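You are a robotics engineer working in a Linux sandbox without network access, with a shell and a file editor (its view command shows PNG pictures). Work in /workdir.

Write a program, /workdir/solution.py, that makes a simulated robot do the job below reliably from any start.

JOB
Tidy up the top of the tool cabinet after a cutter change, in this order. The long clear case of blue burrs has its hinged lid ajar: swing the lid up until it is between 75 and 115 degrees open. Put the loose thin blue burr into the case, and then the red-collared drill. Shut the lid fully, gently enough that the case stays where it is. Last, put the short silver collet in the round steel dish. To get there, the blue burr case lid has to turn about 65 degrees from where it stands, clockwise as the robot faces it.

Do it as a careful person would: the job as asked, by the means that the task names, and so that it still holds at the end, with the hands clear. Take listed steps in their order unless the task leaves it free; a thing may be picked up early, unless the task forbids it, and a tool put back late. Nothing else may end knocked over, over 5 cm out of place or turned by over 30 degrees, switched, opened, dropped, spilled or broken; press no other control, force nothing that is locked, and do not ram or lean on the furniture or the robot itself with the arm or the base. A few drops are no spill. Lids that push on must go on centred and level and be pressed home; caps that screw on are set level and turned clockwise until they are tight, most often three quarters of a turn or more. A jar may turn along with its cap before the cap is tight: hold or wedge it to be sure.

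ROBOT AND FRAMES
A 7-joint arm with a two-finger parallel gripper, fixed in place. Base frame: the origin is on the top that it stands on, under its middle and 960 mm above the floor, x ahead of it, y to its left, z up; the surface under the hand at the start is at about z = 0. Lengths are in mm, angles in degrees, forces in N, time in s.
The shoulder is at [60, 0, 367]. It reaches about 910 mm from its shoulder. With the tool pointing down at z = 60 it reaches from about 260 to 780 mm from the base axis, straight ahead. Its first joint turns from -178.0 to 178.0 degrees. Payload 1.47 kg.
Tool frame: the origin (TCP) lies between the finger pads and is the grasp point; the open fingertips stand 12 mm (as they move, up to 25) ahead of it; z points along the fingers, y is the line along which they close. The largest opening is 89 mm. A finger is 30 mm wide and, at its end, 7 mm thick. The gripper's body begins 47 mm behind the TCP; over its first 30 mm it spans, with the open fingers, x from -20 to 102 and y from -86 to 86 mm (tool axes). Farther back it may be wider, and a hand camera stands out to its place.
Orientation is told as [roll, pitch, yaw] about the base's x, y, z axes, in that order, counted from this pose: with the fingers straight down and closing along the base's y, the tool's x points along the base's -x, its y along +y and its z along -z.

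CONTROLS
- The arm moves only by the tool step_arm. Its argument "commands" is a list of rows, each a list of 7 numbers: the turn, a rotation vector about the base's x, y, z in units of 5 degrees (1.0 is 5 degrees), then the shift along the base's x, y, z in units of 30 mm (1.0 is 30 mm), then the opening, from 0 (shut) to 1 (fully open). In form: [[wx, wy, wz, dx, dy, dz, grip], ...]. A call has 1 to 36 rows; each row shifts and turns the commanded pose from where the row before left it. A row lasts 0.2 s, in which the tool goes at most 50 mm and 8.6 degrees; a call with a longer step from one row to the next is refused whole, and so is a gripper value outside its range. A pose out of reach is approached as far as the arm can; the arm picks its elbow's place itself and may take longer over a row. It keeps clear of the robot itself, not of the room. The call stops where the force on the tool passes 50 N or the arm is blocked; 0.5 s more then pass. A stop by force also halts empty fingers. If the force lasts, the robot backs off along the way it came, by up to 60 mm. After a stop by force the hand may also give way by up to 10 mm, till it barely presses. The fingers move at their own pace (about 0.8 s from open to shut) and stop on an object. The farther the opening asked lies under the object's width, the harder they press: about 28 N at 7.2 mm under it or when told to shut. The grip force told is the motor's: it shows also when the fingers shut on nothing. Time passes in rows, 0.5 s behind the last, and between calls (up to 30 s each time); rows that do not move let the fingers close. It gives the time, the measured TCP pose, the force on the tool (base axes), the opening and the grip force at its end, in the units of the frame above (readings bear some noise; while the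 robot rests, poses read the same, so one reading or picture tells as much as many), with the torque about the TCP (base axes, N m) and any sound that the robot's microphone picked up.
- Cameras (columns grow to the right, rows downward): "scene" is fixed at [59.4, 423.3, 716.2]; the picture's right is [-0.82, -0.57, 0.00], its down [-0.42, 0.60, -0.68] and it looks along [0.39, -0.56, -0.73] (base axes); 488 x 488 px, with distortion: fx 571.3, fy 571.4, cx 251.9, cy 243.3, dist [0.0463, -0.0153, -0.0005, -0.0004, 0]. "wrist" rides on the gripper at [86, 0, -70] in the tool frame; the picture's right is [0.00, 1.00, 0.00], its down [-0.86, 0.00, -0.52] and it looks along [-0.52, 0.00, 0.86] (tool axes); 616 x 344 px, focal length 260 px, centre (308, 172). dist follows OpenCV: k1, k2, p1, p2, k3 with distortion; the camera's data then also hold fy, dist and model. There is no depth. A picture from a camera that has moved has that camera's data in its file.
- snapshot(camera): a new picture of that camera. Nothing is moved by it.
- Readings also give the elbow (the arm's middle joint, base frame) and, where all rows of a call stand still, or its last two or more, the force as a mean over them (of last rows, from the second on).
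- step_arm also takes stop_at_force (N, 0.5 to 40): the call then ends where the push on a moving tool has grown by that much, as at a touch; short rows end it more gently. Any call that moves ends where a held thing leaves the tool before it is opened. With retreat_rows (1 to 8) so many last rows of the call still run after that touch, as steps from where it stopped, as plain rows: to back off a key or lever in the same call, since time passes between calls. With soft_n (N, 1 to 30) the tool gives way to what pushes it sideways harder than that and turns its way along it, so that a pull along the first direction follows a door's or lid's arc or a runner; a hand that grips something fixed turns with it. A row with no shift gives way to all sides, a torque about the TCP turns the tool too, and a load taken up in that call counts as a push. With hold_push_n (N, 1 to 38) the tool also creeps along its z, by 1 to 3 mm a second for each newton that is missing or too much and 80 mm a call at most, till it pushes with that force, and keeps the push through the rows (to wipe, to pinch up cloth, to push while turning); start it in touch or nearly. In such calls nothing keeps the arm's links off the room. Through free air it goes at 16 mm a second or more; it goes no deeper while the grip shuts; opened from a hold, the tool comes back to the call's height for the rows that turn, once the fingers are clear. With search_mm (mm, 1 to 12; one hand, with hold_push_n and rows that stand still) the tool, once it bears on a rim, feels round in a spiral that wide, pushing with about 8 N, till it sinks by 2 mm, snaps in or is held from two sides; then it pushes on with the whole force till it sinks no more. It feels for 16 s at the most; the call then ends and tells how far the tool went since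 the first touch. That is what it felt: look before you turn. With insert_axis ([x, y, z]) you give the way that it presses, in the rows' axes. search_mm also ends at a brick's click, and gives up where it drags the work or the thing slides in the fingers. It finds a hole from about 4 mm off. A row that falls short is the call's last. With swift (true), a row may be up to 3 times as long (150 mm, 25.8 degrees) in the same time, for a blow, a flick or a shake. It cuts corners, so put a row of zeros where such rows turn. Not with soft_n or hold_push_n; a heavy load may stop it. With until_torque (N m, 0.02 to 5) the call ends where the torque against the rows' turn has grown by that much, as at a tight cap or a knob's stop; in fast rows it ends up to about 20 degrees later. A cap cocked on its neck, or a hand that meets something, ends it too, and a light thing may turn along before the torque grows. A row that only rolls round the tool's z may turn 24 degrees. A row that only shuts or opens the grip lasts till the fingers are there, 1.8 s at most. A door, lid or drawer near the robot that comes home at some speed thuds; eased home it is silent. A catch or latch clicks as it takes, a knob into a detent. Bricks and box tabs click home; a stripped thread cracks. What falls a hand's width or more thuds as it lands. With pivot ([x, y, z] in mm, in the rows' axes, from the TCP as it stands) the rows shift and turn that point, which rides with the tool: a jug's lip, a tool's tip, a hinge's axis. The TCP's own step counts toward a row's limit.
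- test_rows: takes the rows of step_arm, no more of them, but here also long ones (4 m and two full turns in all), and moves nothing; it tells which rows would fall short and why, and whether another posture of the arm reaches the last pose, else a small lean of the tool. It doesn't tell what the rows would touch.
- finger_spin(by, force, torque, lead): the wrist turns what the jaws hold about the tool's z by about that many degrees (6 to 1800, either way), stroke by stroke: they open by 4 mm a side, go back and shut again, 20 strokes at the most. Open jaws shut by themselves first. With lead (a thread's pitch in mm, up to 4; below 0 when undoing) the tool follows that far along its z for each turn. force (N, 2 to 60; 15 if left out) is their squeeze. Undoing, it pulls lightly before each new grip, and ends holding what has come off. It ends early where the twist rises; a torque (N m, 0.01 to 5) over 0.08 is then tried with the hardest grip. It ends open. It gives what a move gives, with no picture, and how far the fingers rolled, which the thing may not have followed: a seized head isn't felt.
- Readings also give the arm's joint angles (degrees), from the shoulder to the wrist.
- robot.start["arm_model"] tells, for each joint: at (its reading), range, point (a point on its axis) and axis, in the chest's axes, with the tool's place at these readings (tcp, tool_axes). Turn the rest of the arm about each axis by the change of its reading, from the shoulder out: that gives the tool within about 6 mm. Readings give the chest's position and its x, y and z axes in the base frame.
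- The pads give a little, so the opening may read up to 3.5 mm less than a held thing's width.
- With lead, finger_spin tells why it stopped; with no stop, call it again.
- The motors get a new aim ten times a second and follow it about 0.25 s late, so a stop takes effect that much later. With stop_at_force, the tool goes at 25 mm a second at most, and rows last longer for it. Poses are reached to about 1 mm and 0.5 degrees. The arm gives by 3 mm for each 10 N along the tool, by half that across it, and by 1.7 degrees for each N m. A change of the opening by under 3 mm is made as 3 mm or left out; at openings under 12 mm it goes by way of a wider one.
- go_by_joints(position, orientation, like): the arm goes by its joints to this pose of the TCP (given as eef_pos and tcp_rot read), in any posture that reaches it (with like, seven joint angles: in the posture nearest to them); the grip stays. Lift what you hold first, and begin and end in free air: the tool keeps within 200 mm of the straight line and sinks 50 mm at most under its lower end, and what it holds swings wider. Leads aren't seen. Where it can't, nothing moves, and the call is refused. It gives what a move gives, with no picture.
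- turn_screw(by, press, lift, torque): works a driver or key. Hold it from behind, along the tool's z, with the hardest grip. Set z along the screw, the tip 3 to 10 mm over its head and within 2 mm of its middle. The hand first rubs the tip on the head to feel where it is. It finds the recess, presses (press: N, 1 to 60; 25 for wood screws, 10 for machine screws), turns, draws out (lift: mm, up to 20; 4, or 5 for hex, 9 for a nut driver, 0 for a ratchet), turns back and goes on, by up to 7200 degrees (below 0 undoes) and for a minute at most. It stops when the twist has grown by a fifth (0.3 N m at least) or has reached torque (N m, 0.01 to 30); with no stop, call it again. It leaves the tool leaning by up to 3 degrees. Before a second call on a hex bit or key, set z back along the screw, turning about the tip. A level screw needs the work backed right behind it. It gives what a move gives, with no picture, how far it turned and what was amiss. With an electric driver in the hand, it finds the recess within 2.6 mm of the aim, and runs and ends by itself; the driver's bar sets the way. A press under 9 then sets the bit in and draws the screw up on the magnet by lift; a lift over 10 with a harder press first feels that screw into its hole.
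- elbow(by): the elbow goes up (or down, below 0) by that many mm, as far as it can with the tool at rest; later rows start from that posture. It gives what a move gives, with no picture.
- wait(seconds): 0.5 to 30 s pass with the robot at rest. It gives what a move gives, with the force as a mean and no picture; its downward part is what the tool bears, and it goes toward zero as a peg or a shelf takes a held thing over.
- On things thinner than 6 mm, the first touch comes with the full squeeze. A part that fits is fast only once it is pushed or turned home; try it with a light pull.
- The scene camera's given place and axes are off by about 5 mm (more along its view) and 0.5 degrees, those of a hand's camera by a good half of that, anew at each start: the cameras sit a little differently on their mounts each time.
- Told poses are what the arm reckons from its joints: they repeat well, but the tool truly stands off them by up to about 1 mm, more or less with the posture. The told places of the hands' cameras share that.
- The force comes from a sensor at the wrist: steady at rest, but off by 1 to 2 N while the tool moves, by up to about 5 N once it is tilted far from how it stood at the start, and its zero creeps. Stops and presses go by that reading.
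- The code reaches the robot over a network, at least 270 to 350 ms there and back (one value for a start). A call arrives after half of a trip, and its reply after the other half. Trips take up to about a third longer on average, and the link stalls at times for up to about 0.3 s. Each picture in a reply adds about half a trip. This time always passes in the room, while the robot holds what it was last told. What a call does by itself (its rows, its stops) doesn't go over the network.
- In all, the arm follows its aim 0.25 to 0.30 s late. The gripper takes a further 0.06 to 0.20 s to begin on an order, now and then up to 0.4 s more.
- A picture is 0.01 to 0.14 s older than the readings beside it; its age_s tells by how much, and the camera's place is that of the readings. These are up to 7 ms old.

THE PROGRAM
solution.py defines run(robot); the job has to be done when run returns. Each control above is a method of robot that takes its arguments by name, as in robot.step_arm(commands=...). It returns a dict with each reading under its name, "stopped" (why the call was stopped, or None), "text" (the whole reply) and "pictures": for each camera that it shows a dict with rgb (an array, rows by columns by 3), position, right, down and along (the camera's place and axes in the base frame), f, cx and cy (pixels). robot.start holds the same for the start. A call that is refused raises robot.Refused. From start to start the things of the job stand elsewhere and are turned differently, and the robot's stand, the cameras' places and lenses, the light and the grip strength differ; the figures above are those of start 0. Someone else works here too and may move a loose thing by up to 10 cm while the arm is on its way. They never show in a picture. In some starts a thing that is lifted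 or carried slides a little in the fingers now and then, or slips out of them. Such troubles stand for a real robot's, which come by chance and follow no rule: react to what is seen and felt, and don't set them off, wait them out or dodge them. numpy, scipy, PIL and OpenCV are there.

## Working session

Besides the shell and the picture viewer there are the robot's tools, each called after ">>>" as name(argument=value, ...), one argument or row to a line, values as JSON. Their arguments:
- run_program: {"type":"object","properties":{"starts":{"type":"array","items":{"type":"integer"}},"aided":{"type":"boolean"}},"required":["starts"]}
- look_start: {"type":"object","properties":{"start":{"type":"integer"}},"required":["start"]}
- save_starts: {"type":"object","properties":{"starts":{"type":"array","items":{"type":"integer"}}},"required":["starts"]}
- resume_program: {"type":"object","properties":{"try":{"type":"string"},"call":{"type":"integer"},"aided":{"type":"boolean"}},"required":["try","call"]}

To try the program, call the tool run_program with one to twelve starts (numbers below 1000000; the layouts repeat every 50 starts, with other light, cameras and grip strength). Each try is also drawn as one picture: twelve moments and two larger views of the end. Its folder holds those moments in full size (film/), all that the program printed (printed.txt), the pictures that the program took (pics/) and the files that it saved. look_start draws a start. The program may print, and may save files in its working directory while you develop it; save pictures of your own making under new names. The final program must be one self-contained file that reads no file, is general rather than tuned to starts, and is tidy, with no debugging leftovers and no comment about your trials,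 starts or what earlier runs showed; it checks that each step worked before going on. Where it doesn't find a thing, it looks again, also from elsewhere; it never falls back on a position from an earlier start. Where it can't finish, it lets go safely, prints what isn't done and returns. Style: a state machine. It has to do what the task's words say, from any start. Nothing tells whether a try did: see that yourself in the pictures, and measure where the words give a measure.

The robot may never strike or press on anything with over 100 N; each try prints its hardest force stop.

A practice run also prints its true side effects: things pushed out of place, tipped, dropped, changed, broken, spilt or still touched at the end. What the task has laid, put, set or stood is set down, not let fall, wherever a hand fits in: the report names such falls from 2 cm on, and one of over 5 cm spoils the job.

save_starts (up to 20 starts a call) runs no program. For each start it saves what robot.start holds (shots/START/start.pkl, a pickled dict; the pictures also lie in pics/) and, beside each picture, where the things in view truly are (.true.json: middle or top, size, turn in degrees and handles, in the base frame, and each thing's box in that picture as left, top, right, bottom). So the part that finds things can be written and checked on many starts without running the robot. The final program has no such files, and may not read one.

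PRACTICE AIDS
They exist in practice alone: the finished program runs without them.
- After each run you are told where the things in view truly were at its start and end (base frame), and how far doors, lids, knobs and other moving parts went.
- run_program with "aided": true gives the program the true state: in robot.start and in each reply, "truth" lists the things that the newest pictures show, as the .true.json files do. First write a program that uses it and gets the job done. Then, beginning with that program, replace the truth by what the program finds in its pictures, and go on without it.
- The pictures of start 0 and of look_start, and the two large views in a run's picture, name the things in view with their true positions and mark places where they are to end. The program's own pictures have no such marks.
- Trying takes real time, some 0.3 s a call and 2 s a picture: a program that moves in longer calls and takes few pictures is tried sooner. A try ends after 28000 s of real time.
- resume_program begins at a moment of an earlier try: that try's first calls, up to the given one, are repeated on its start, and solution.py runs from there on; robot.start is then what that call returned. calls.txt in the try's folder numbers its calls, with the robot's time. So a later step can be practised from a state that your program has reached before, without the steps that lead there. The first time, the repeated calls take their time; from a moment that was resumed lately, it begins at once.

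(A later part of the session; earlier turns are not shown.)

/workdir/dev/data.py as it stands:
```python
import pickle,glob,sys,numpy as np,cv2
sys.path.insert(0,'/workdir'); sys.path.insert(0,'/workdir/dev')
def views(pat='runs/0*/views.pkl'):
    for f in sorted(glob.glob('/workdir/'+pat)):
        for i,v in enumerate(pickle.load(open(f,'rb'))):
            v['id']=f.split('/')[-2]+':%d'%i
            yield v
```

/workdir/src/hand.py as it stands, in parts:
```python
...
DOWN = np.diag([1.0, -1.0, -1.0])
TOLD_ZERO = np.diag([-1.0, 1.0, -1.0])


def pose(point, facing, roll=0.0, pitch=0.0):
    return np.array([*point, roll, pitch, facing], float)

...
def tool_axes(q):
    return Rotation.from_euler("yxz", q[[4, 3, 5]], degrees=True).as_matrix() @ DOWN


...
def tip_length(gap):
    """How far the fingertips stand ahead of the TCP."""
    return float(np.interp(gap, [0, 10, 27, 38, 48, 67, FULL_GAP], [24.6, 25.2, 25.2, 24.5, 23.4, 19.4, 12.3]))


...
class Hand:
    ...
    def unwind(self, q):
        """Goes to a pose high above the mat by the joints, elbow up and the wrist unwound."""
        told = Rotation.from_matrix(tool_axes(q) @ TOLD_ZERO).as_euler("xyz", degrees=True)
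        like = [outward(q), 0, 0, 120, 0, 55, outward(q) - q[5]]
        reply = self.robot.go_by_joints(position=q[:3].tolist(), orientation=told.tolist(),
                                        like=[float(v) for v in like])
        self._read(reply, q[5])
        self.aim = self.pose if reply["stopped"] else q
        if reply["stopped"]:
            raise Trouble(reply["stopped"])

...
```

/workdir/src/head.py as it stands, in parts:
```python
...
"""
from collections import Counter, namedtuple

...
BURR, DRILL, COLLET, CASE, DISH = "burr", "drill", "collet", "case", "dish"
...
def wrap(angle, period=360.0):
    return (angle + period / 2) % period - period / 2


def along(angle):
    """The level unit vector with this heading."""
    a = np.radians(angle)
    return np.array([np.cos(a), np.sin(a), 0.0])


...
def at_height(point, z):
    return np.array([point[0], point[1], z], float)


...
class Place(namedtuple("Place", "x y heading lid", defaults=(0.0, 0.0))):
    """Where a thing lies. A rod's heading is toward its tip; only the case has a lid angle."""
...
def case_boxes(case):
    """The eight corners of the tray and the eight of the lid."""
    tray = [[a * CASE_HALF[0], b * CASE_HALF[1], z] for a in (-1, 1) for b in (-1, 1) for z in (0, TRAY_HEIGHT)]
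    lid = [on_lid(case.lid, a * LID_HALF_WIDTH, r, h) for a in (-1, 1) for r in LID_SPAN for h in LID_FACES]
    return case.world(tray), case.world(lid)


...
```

View /tmp/a.png

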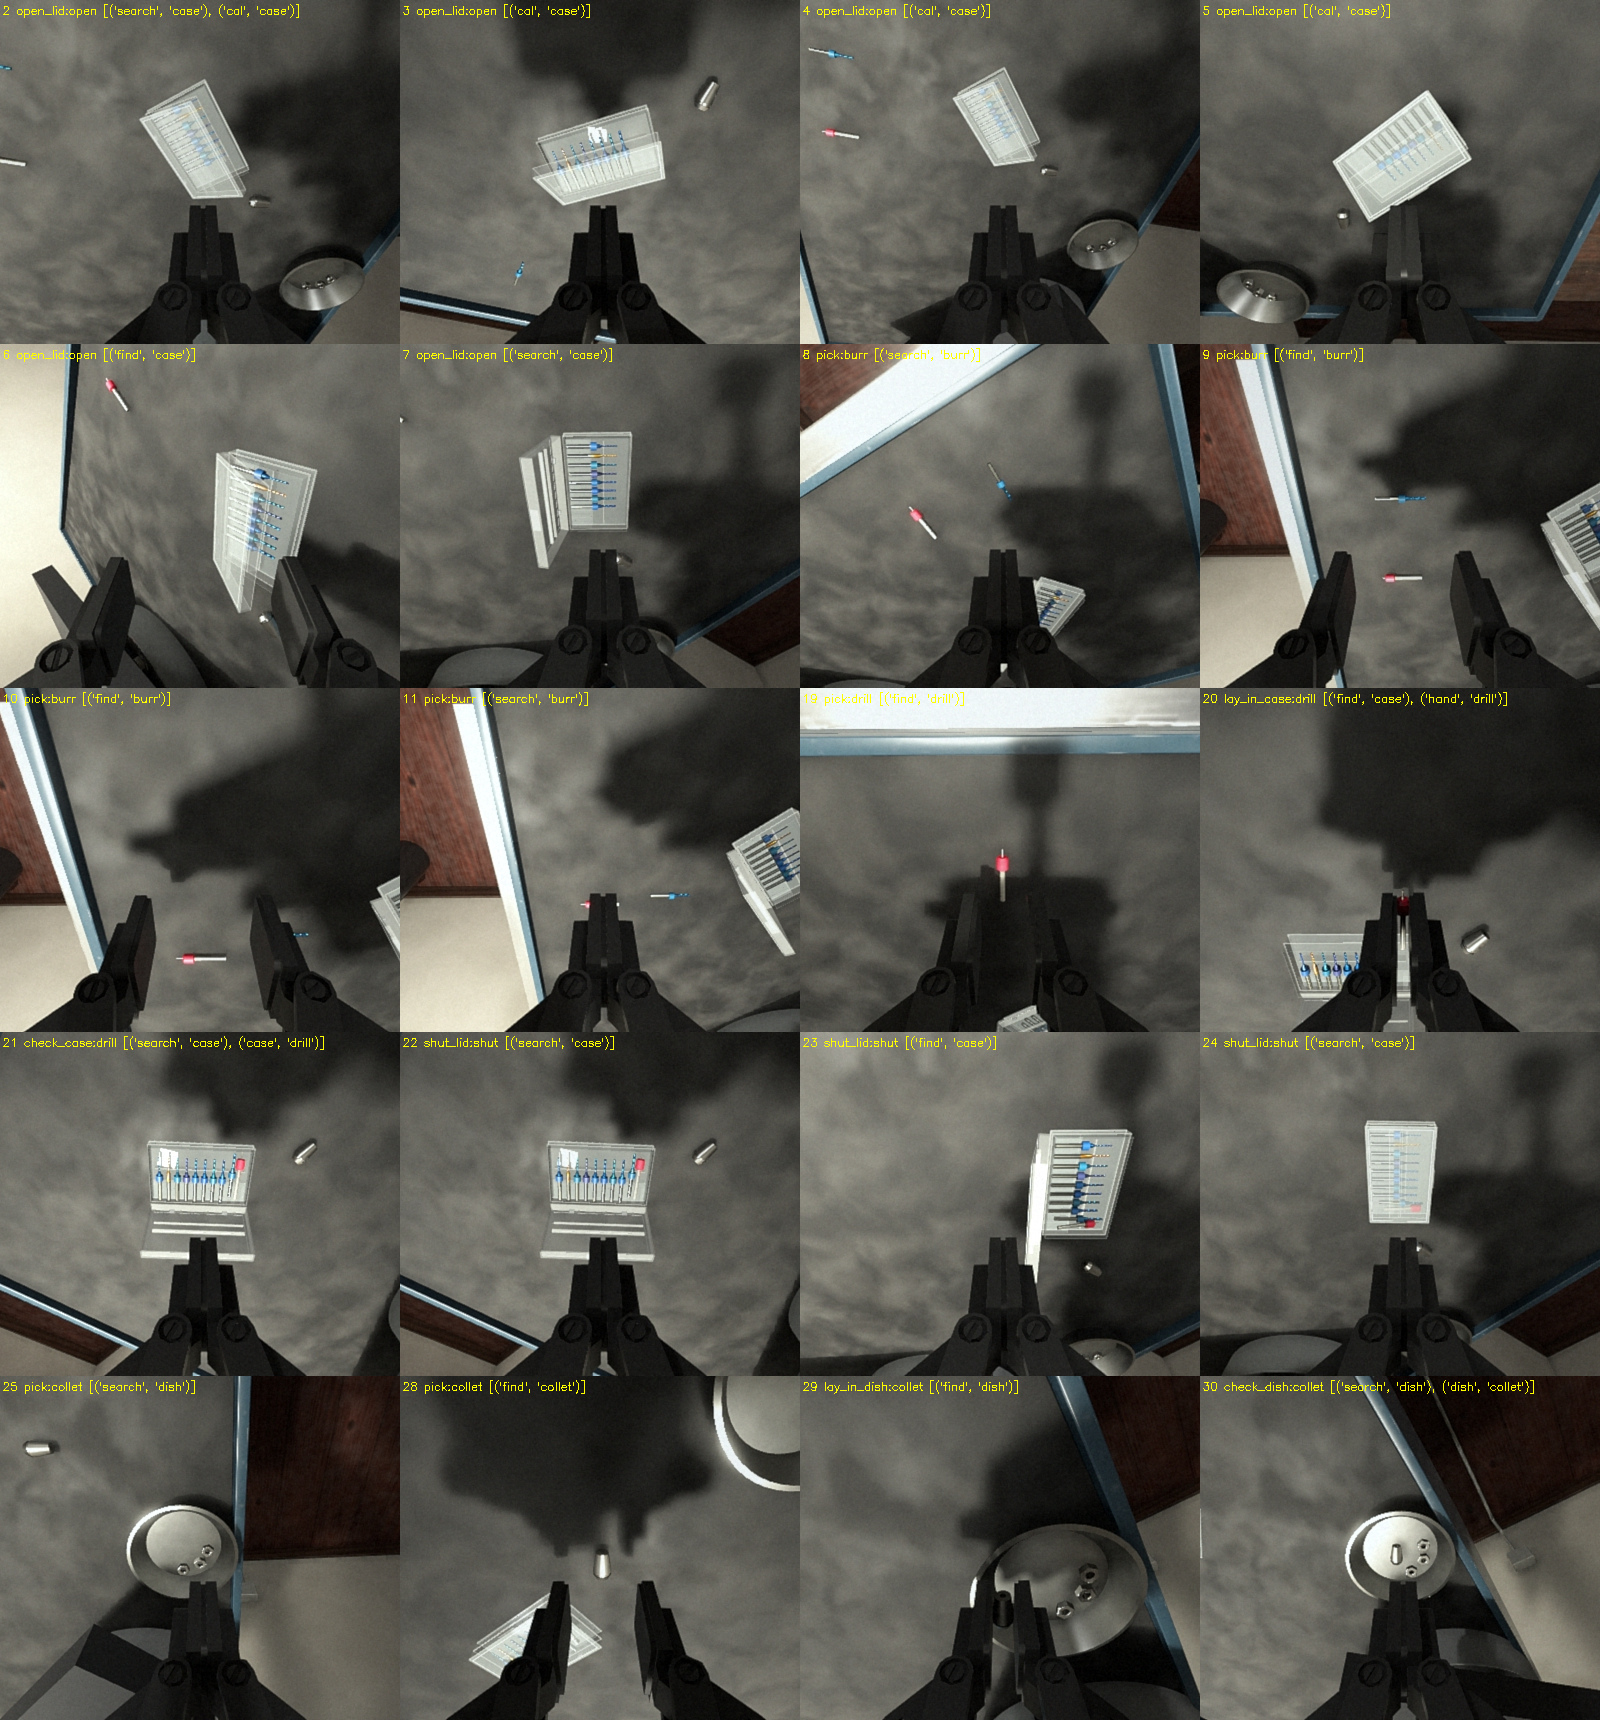

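```bash
cd /workdir; cat > src/see.py <<'E'

# ---------------------------------------------------------------- pictures


def blur(image, sigma):
    return cv2.GaussianBlur(image, (0, 0), sigma)


def mean_of(values, axis=-1):
    """The mean of what is in sight; NaN where less than a third is."""
    seen = np.isfinite(values)
    mean = np.where(seen, values, 0).sum(axis) / np.maximum(seen.sum(axis), 1)
    return np.where(seen.mean(axis) > 1 / 3, mean, np.nan)


def peaks(score, points, spacing, least, most):
    """The points of a map at which the score is highest, best first."""
    score = np.nan_to_num(score, nan=-9.0).astype(np.float32)
    rows, columns = np.nonzero((score >= cv2.dilate(score, np.ones((spacing, spacing)))) & (score > least))
    return [points[rows[i], columns[i]] for i in np.argsort(-score[rows, columns])[:most]]


def climb(score, start, steps, rounds):
    """Pattern search for the highest score, with steps that halve."""
    best = np.array(start, float)
    pattern = np.array(list(product(*[(0, -1, 1, -2, 2) if step else (0,) for step in steps]))) * steps
    for i in range(rounds):
        trials = best + pattern / 2 ** i
        best = trials[np.nan_to_num(score(trials), nan=-9.0).argmax()]
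    return best


class View:
    """A picture with its camera. Light is the log of the brightness, warmth that of red against blue-green."""

    def __init__(self, picture, mount):
        self.picture, self.mount = picture, mount
        red, green, blue = np.moveaxis(picture["rgb"].astype(np.float32) + 10, 2, 0)
        self.light = np.log((red + green + blue) / 3)
        self.warmth = np.log(2 * red / (green + blue))
        self.hidden = np.zeros(red.shape, np.uint8)
        self.focus = np.array([picture["f"], picture.get("fy", picture["f"])])
        self.centre = np.array([picture["cx"], picture["cy"]])

    def camera(self, mount=None):
        """The camera's place and axes, corrected by a shift and a turn in its own axes."""
        mount = self.mount if mount is None else mount
        axes = np.column_stack([self.picture[name] for name in ("right", "down", "along")])
        return (self.picture["position"] + axes @ mount[:3],
                axes @ Rotation.from_rotvec(mount[3:], degrees=True).as_matrix())

    def project(self, points, mount=None):
        position, axes = self.camera(mount)
        ray = (np.asarray(points, float) - position) @ axes
        flat = np.clip(ray[..., :2] / np.maximum(ray[..., 2:], 1.0), -3, 3)
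        k1, k2 = self.picture.get("dist", (0.0, 0.0))[:2]
        square = np.minimum((flat ** 2).sum(-1, keepdims=True), 1.0)
        return self.centre + self.focus * flat * (1 + k1 * square + k2 * square ** 2)

    def scale(self, point):
        """Pixels to a millimetre at this point."""
        return self.focus[0] / np.linalg.norm(point - self.camera()[0])

    def read(self, image, pixels):
        """The image between its pixels; NaN outside it and behind the fingers."""
        where = np.moveaxis(pixels[..., ::-1], -1, 0)
        return map_coordinates(np.where(self.hidden, np.float32("nan"), image), where, order=1, cval=np.nan)

    def sample(self, image, points):
        return self.read(image, self.project(points))

    def hide_fingers(self, q, gap):
        for side in (-1, 1):
            levels = [[[x * half_x, side * (gap / 2 + y), tip_length(gap) - up] for x in (-1, 1) for y in (0, thick)]
                      for up, half_x, thick in FINGER]
            for low, high in zip(levels, levels[1:]):
                outline = cv2.convexHull(self.project(q[:3] + np.array(low + high) @ tool_axes(q).T).astype(np.int32))
                cv2.fillConvexPoly(self.hidden, outline, 1)
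        self.hidden = cv2.dilate(self.hidden, np.ones((7, 7)))


def grid(centre, radius, cell, z):
    steps = np.arange(-radius, radius + cell, cell)
    x, y = np.meshgrid(centre[0] + steps, centre[1] + steps)
    return np.dstack([x, y, np.full_like(x, z)])


def ring(centre, radius, z, count=36):
    return np.array([at_height(centre, z) + radius * along(a) for a in np.linspace(0, 360, count, endpoint=False)])


def smooth(chart, sigma):
    """Blurs a map that has holes."""
    seen = np.isfinite(chart)
    weight = blur(seen.astype(np.float32), sigma)
    return np.where(seen, blur(np.where(seen, chart, 0).astype(np.float32), sigma) / np.maximum(weight, 1e-3), np.nan)


# ---------------------------------------------------------------- the case, by its outline

Outline = namedtuple("Outline", "pixels normals ends")


def outline_of(view, case, spacing):
    """Pixels along the case's outline, their outward normals, and the two corners that each lies between."""
    corners = view.project(np.vstack(case_boxes(case)))
    hulls = [cv2.convexHull(corners[i:i + 8].astype(np.float32), returnPoints=False).ravel() + i for i in (0, 8)]
    sides = []
    for hull in hulls:
        ends = np.column_stack([hull, np.roll(hull, -1)])
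        run = corners[ends[:, 1]] - corners[ends[:, 0]]
        length = np.linalg.norm(run, axis=1)
        sides.append((ends, run, length, run[:, ::-1] * [1, -1] / length[:, None]))
    parts = []
    for (ends, run, length, normals), (other_ends, _, _, other_normals) in (sides, sides[::-1]):
        distance = np.arange(spacing / 2, min(length.sum(), 1500), spacing)
        side = np.searchsorted(np.cumsum(length), distance)
        share = 1 - (np.cumsum(length)[side] - distance) / length[side]
        pixels = corners[ends[side, 0]] + share[:, None] * run[side]
        free = ((pixels[:, None] - corners[other_ends[:, 0]]) * other_normals).sum(-1).max(1) > 0
        parts.append((pixels[free], normals[side][free], ends[side][free]))
    return Outline(*map(np.concatenate, zip(*parts)))


def guess_case(view, spot, radius, headings, lids):
    """The likeliest poses of the case near a spot, from how well a blurred outline fits."""
    scale = view.scale(at_height(spot, 0))
    sigma = max(2.2 * scale, 1.2)
    light = smooth(np.where(view.hidden, np.nan, view.light), sigma)
    slopes = [np.pad(np.nan_to_num(slope) * sigma * 2.5, 1) for slope in np.gradient(light)]
    places = grid(spot, radius, 3.5, 0.0).reshape(-1, 3)
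    shifts = view.project(places) - view.project(at_height(spot, 0))
    guesses = []
    for heading, lid in product(headings, lids):
        line = outline_of(view, Place(spot[0], spot[1], heading, lid), 5 * scale)
        pixels = np.clip(np.rint(line.pixels + shifts[:, None]).astype(int) + 1, 0, np.add(light.shape[::-1], 1))
        where = pixels[..., 1], pixels[..., 0]
        drop = -slopes[1][where] * line.normals[:, 0] - slopes[0][where] * line.normals[:, 1]
        score = np.tanh(drop / 0.3).mean(1)
        guesses.append((score.max(), Place(*places[score.argmax(), :2], heading, lid)))
    return sorted(guesses, reverse=True)


def edges_near(view, case, reach):
    """Where the light falls off most steeply across the outline, and by how much."""
    line = outline_of(view, case, 2.0)
    offsets = np.arange(-reach - 0.75, reach + 0.8, 0.25)
    profile = view.read(blur(view.light, 0.6), line.pixels[:, None] + offsets[:, None] * line.normals[:, None])
    seen = np.isfinite(profile).all(1)
    drop = profile[seen, :-6] - profile[seen, 6:]
    steepest = offsets[3:-3][drop.argmax(1)]
    return line.pixels[seen] + steepest[:, None] * line.normals[seen], line.ends[seen], drop.max(1), seen.mean()


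def off_outline(view, case, pixels, ends, mount=None):
    corners = view.project(np.vstack(case_boxes(case)), mount)
    run, rest = corners[ends[:, 1]] - corners[ends[:, 0]], pixels - corners[ends[:, 0]]
    return (run[:, 1] * rest[:, 0] - run[:, 0] * rest[:, 1]) / np.linalg.norm(run, axis=1)


def fit_case(views, case, reaches, mount=None):
    """Fits the case's outline to the views; with a mount, also how the camera sits, which is written to it."""
    for reach in reaches:
        found = [(view, *edges_near(view, case, reach)[:3]) for view in views]

        def misfit(values):
            trial = None if mount is None else values[4:]
            parts = [off_outline(view, Place(*values[:4]), pixels, ends, trial) * np.minimum(drop / 0.15, 1).clip(0)
                     for view, pixels, ends, drop in found]
            parts.append((values[:4] - case) * [0.1, 0.1, 0.1, 0.05])
            return np.concatenate(parts if mount is None else parts + [trial * np.repeat([0.1, 1.0], 3)])

        values = least_squares(misfit, np.r_[case, [] if mount is None else mount], loss="soft_l1", f_scale=0.4).x
        case = Place(*values[:4])
        if mount is not None:
            mount[:] = values[4:]
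    return case


def case_fit(view, case):
    """The share of the visible outline that has an edge on it, and the share that is visible."""
    pixels, ends, drop, seen = edges_near(view, case, 3.0)
    return np.sum((np.abs(off_outline(view, case, pixels, ends)) < 1.1) & (drop > 0.06)) / max(len(drop), 1), seen
E
sed -i 's/^from collections import Counter, namedtuple/from collections import Counter, namedtuple\nfrom itertools import product/' src/head.py
python3 - <<'E'
import re
s=open('/workdir/src/hand.py').read()
s=s.replace('''TOLD_ZERO = np.diag([-1.0, 1.0, -1.0])
''','''TOLD_ZERO = np.diag([-1.0, 1.0, -1.0])

# A finger's shape: height over its tip, half its width, and its thickness.
FINGER = np.array([[0, 15, 7.5], [12, 15, 8], [20, 15, 14], [38, 15, 15], [46, 17, 20], [56, 20, 28], [62, 20, 44]])
''')
open('/workdir/src/hand.py','w').write(s)
E
cat > dev/lib.py <<'E'
import sys; sys.path.insert(0,'/workdir/dev')
from data import *
exec(''.join(open(f'/workdir/src/{n}.py').read() for n in('head','hand','see')),globals())
NAMES={BURR:'2.1 mm blue burr',DRILL:'red-collared drill',COLLET:'spare collet',CASE:'blue burr case',DISH:'screw dish'}
def tplace(k,T):
    t=T.get(NAMES[k])
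    if t is None: return None
    return Place(*t['centre'][:2],t.get('yaw',0)+{BURR:90,DRILL:-90,COLLET:90}.get(k,0),T.get('blue burr case lid',{'now':np.nan})['now'] if k==CASE else 0)
def mkview(v,mount=None):
    V=View(v['pic'],np.zeros(6) if mount is None else mount)
    if v['cam']=='wrist': V.hide_fingers(v['pose'],v['gap'])
    return V
def sheet(ims,n,name='/tmp/a.png'):
    ims=list(ims)
    while len(ims)%n: ims.append(ims[0]*0)
    cv2.imwrite(name,np.vstack([np.hstack(ims[i:i+n]) for i in range(0,len(ims),n)]))
def runs(pat='runs/0*/views.pkl'):
    R={}
    for v in views(pat): R.setdefault(v['id'].split(':')[0],[]).append(v)
    return R
E
cat > /tmp/u.py <<'E'
from lib import *
out=[];seen=set()
for v in views('runs/019_start4/views.pkl'):
    g=round(v['gap']/5)
    if v['cam']=='wrist' and g not in seen:
        seen.add(g); V=mkview(v); im=np.clip(v['pic']['rgb'][...,::-1]*1.6,0,255).astype(np.uint8)
        cs,_=cv2.findContours(V.hidden,cv2.RETR_LIST,cv2.CHAIN_APPROX_NONE); im=np.ascontiguousarray(im); cv2.drawContours(im,cs,-1,(0,0,255),1); out.append(im[150:])
sheet(out,2)
E
cd dev; python3 /tmp/u.py 2>&1 | tail -5; export PYTHONPATH=/workdir/dev; python3 /tmp/u.py
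```

```text
Traceback (most recent call last):
  File "/tmp/u.py", line 1, in <module>
    from lib import *
ModuleNotFoundError: No module named 'lib'Traceback (most recent call last):
  File "/tmp/u.py", line 1, in <module>
    from lib import *
  File "/workdir/dev/lib.py", line 2, in <module>
    from data import *
  File "/workdir/dev/data.py", line 1, in <module>
    import pickle,glob,sys,numpy as np,cv2
ModuleNotFoundError: No module named 'cv2'
```

View /tmp/a.png

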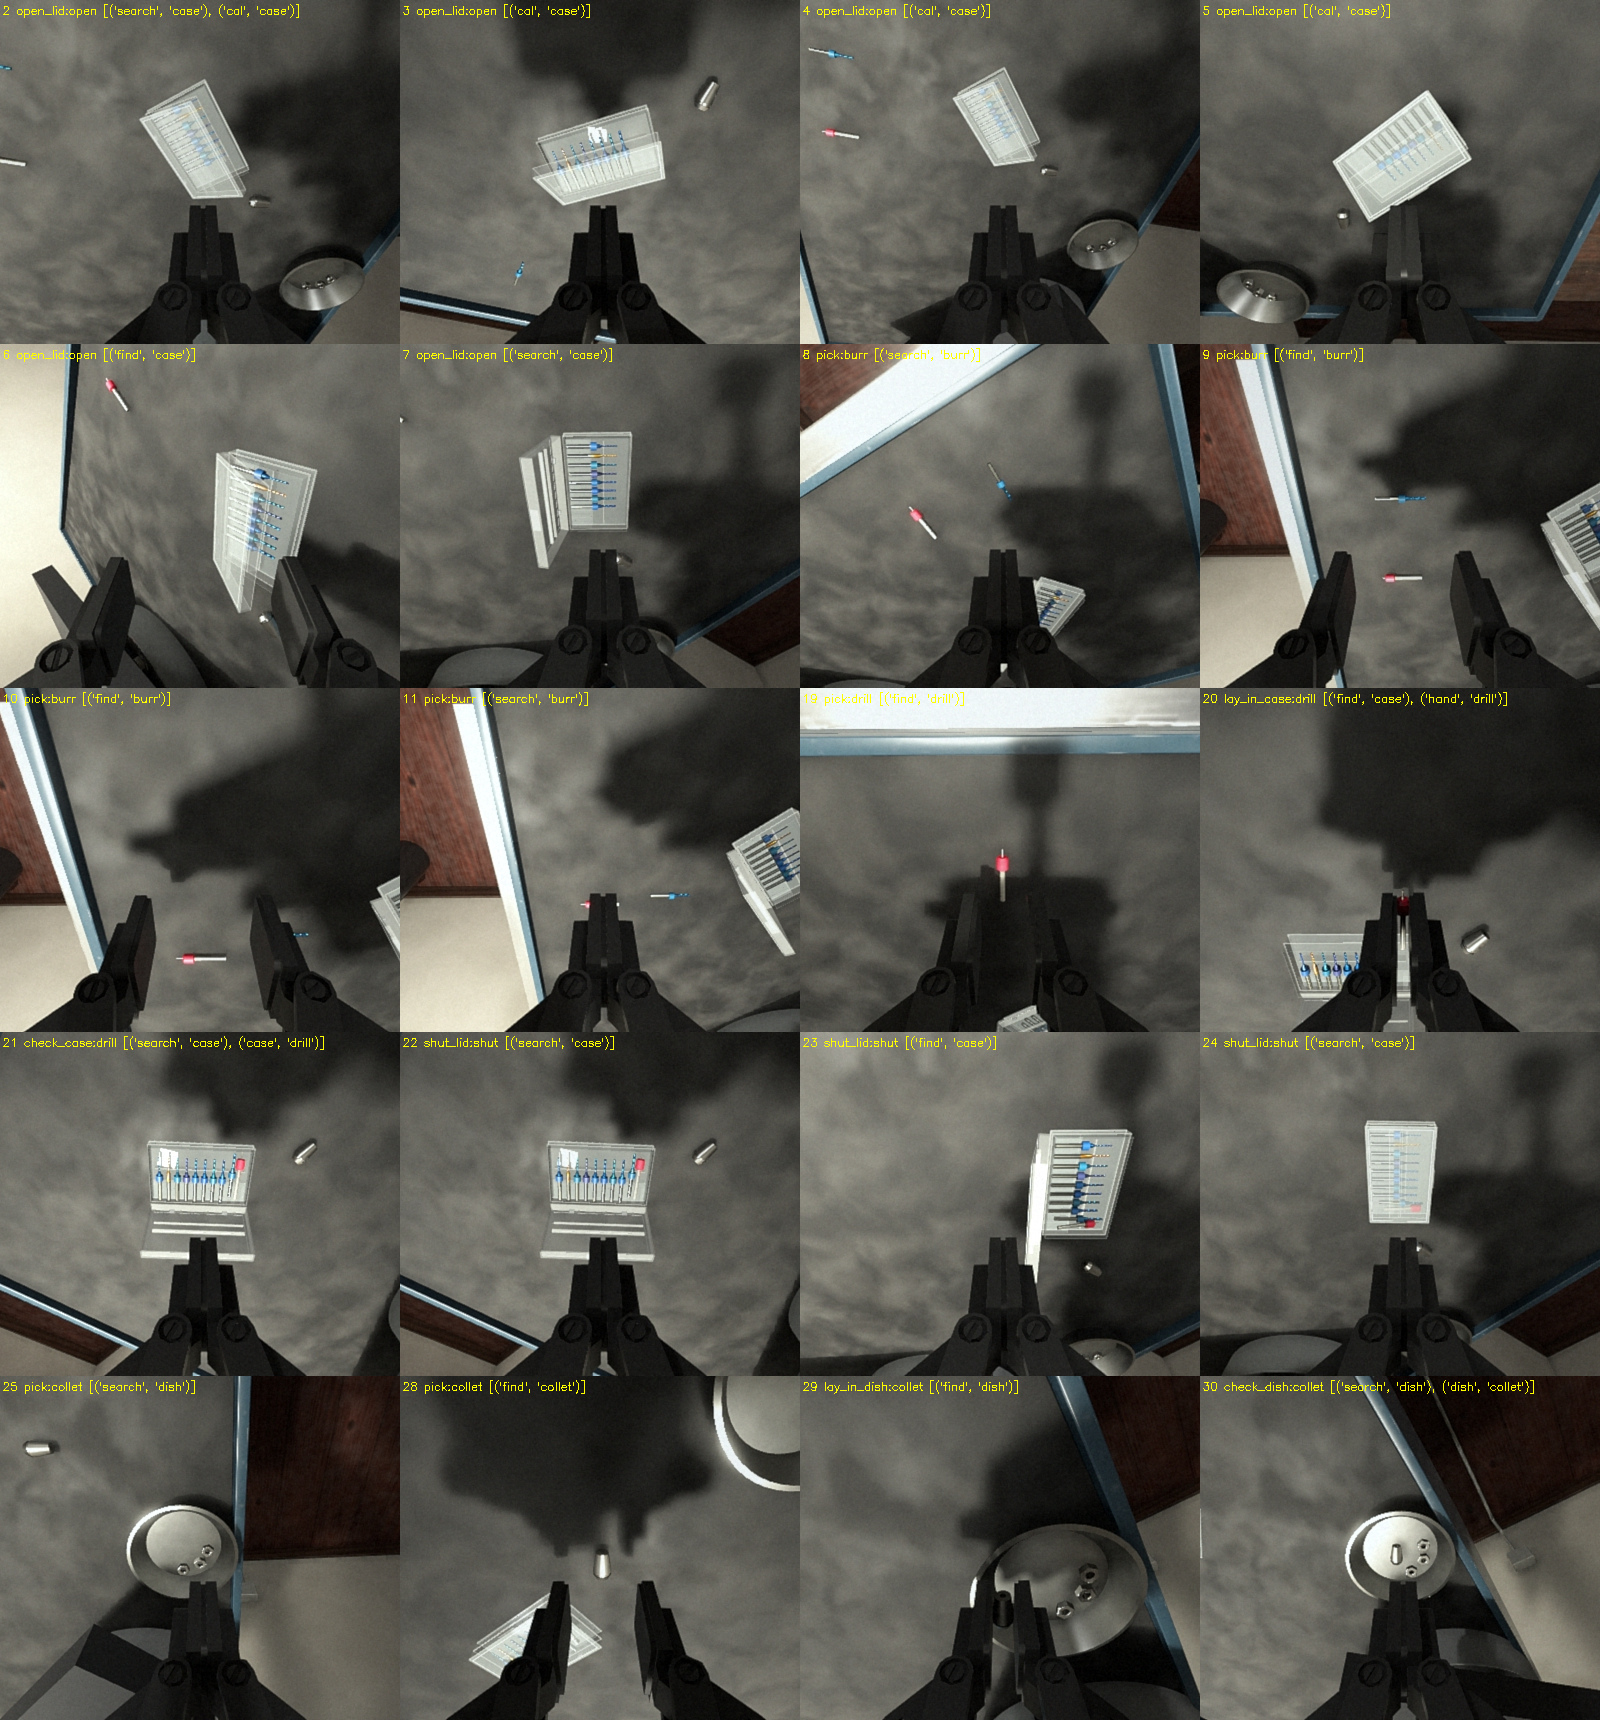

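```bash
cd /workdir/dev; cp /tmp/u.py u.py; python3 u.py && echo ok
```

```text
ok
```

View /tmp/a.png

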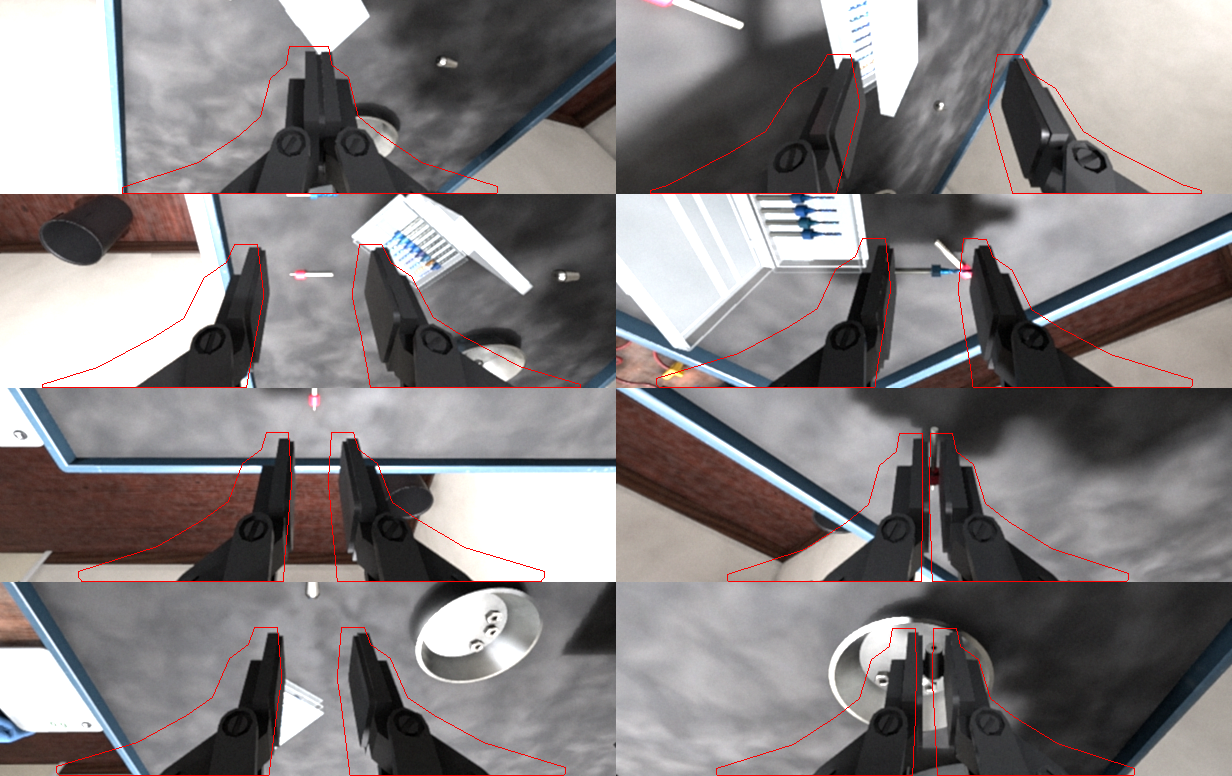

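```bash
cd /workdir/dev; cat > u.py <<'E'
from lib import *
import time
M={}
for name,vs in runs().items():
    cal=[v for v in vs if any(u[0]=='cal' for u in v['uses'])]
    T=tplace(CASE,cal[0]['truth']); m=np.zeros(6); V=[mkview(v,m) for v in cal]
    t0=time.time()
    g=guess_case(V[0],np.add(T[:2],[9,-7]),25,range(0,360,10),range(0,176,15))
    t1=time.time()
    c=fit_case(V[:1],g[0][1],(5,3,2)); f0=case_fit(V[0],c)
    c2=fit_case(V,c,(9,6,4,2,2),m); M[name]=m
    other=[x for x in g if abs(wrap(x[1].heading-g[0][1].heading))>40][0]
    print(name,'guess %.2f (other %.2f)'%(g[0][0],other[0]),np.round(wrap(np.subtract(g[0][1],T)),0),'one',np.round(wrap(np.subtract(c,T)),1),np.round(f0,2),'cal',np.round(wrap(np.subtract(c2,T)),1),m.round(1),[round(case_fit(x,c2)[0],2) for x in V],'%.1fs %.1fs'%(t1-t0,time.time()-t1))
pickle.dump(M,open('mounts.pkl','wb'))
E
python3 u.py
```

```text
013_start0 guess 0.83 (other 0.81) [  -2.   -4. -178.  -30.] one [ -1.1  -3.7 179.8 -17.1] [0.83 0.9 ] cal [ -1.4  -2.3 178.6 -35.3] [15.5 -3.9 13.1  0.3 -4.   0.1] [np.float64(0.26), np.float64(0.45), np.float64(0.46), np.float64(0.74)] 0.6s 0.4s
014_start0 guess 0.83 (other 0.81) [  -2.   -4. -178.  -30.] one [ -1.   -3.7 179.8 -16.8] [0.83 0.89] cal [ -1.3  -2.3 178.9 -37. ] [14.9 -4.1 15.8  0.5 -3.8 -0. ] [np.float64(0.25), np.float64(0.56), np.float64(0.4), np.float64(0.72)] 0.6s 0.3s
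019_start1 guess 0.83 (other 0.74) [ 2.  3. -1.  0.] one [ 1.5  1.4 -0.1  3.5] [0.9  0.88] cal [ 0.1  0.3  0.3 -0.1] [ 0.1  0.9  3.9  0.1 -0.  -0. ] [np.float64(1.0), np.float64(1.0), np.float64(1.0), np.float64(1.0)] 0.6s 0.3s
019_start13 guess 0.69 (other 0.65) [ -6.   3.  -4. -15.] one [-2.3  0.3  0.3 -1.2] [0.96 0.9 ] cal [ 1.  -0.3  0.4 -0.1] [-0.6 -2.9 -3.3 -0.2 -0.2 -0. ] [np.float64(0.99), np.float64(0.92), np.float64(1.0), np.float64(0.96)] 0.6s 0.2s
019_start15 guess 0.84 (other 0.77) [ 2.  3. -3.  0.] one [ 3.3  2.2 -0.7  2.2] [0.56 0.91] cal [-1.1  0.3 -1.1 -0.6] [-0.7  2.6  7.9  0.  -0.1  0.8] [np.float64(0.99), np.float64(0.96), np.float64(1.0), np.float64(0.96)] 0.6s 0.3s
019_start17 guess 0.94 (other 0.86) [ 2. -0.  3.  0.] one [1.9 0.8 0.5 1.4] [0.96 1.  ] cal [ 1.3  0.5  0.3 -0. ] [-0.6 -0.2  2.2 -0.1  0.2  0.1] [np.float64(0.98), np.float64(1.0), np.float64(1.0), np.float64(0.93)] 0.6s 0.2s
019_start2 guess 0.92 (other 0.79) [ 2.  3. -5.  0.] one [ 2.5  0.8 -0.6 -1.5] [0.95 1.  ] cal [ 1.  -0.9 -0.5 -0.7] [ 1.3  1.8  0.9 -0.  -0.2 -0.1] [np.float64(0.95), np.float64(0.99), np.float64(0.97), np.float64(0.99)] 0.6s 0.3s
019_start20 guess 0.79 (other 0.79) [ -6.   3.   5. -30.] one [ -3.9   2.8   0.2 -26.3] [0.62 0.95] cal [-0.2 -0.5  0.1  0. ] [ 1.2  1.3  0.7 -0.1 -0.  -0.2] [np.float64(0.99), np.float64(0.98), np.float64(0.99), np.float64(1.0)] 0.5s 0.4s
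019_start34 guess 0.88 (other 0.79) [ 2.  3. -3.  0.] one [ 1.4  1.2  0.3 -2. ] [0.85 1.  ] cal [ 0.1 -1.1  0.3  0.3] [ 1.3  1.7 -1.6 -0.2 -0.   0. ] [np.float64(1.0), np.float64(0.96), np.float64(1.0), np.float64(1.0)] 0.5s 0.2s
019_start37 guess 0.96 (other 0.85) [-2.  3.  3.  0.] one [0.7 1.5 0.4 0.2] [0.9 1. ] cal [ 1.2  0.2  0.8 -1.2] [-1.8 -2.6  1.7 -0.6  0.9 -0.1] [np.float64(0.99), np.float64(0.79), np.float64(0.95), np.float64(1.0)] 0.5s 0.3s
019_start4 guess 0.86 (other 0.82) [ -6.  -4.   0. -15.] one [-3.2 -1.9  0.2 -2.8] [0.97 0.91] cal [ 0.9 -0.5  0.2 -0.7] [-3.8 -1.5 -1.1 -0.5 -0.1 -0. ] [np.float64(0.95), np.float64(0.99), np.float64(0.99), np.float64(1.0)] 0.5s 0.3s
019_start9 guess 0.85 (other 0.75) [-2.  3.  0.  0.] one [-0.   1.5 -0.6  0.1] [1.   0.91] cal [ 0.  -1.3 -0.6 -0.1] [2.3 1.2 1.2 0.  0.1 0.1] [np.float64(1.0), np.float64(0.93), np.float64(1.0), np.float64(1.0)] 0.6s 0.3s<string>:417: RuntimeWarning: invalid value encountered in divide
```

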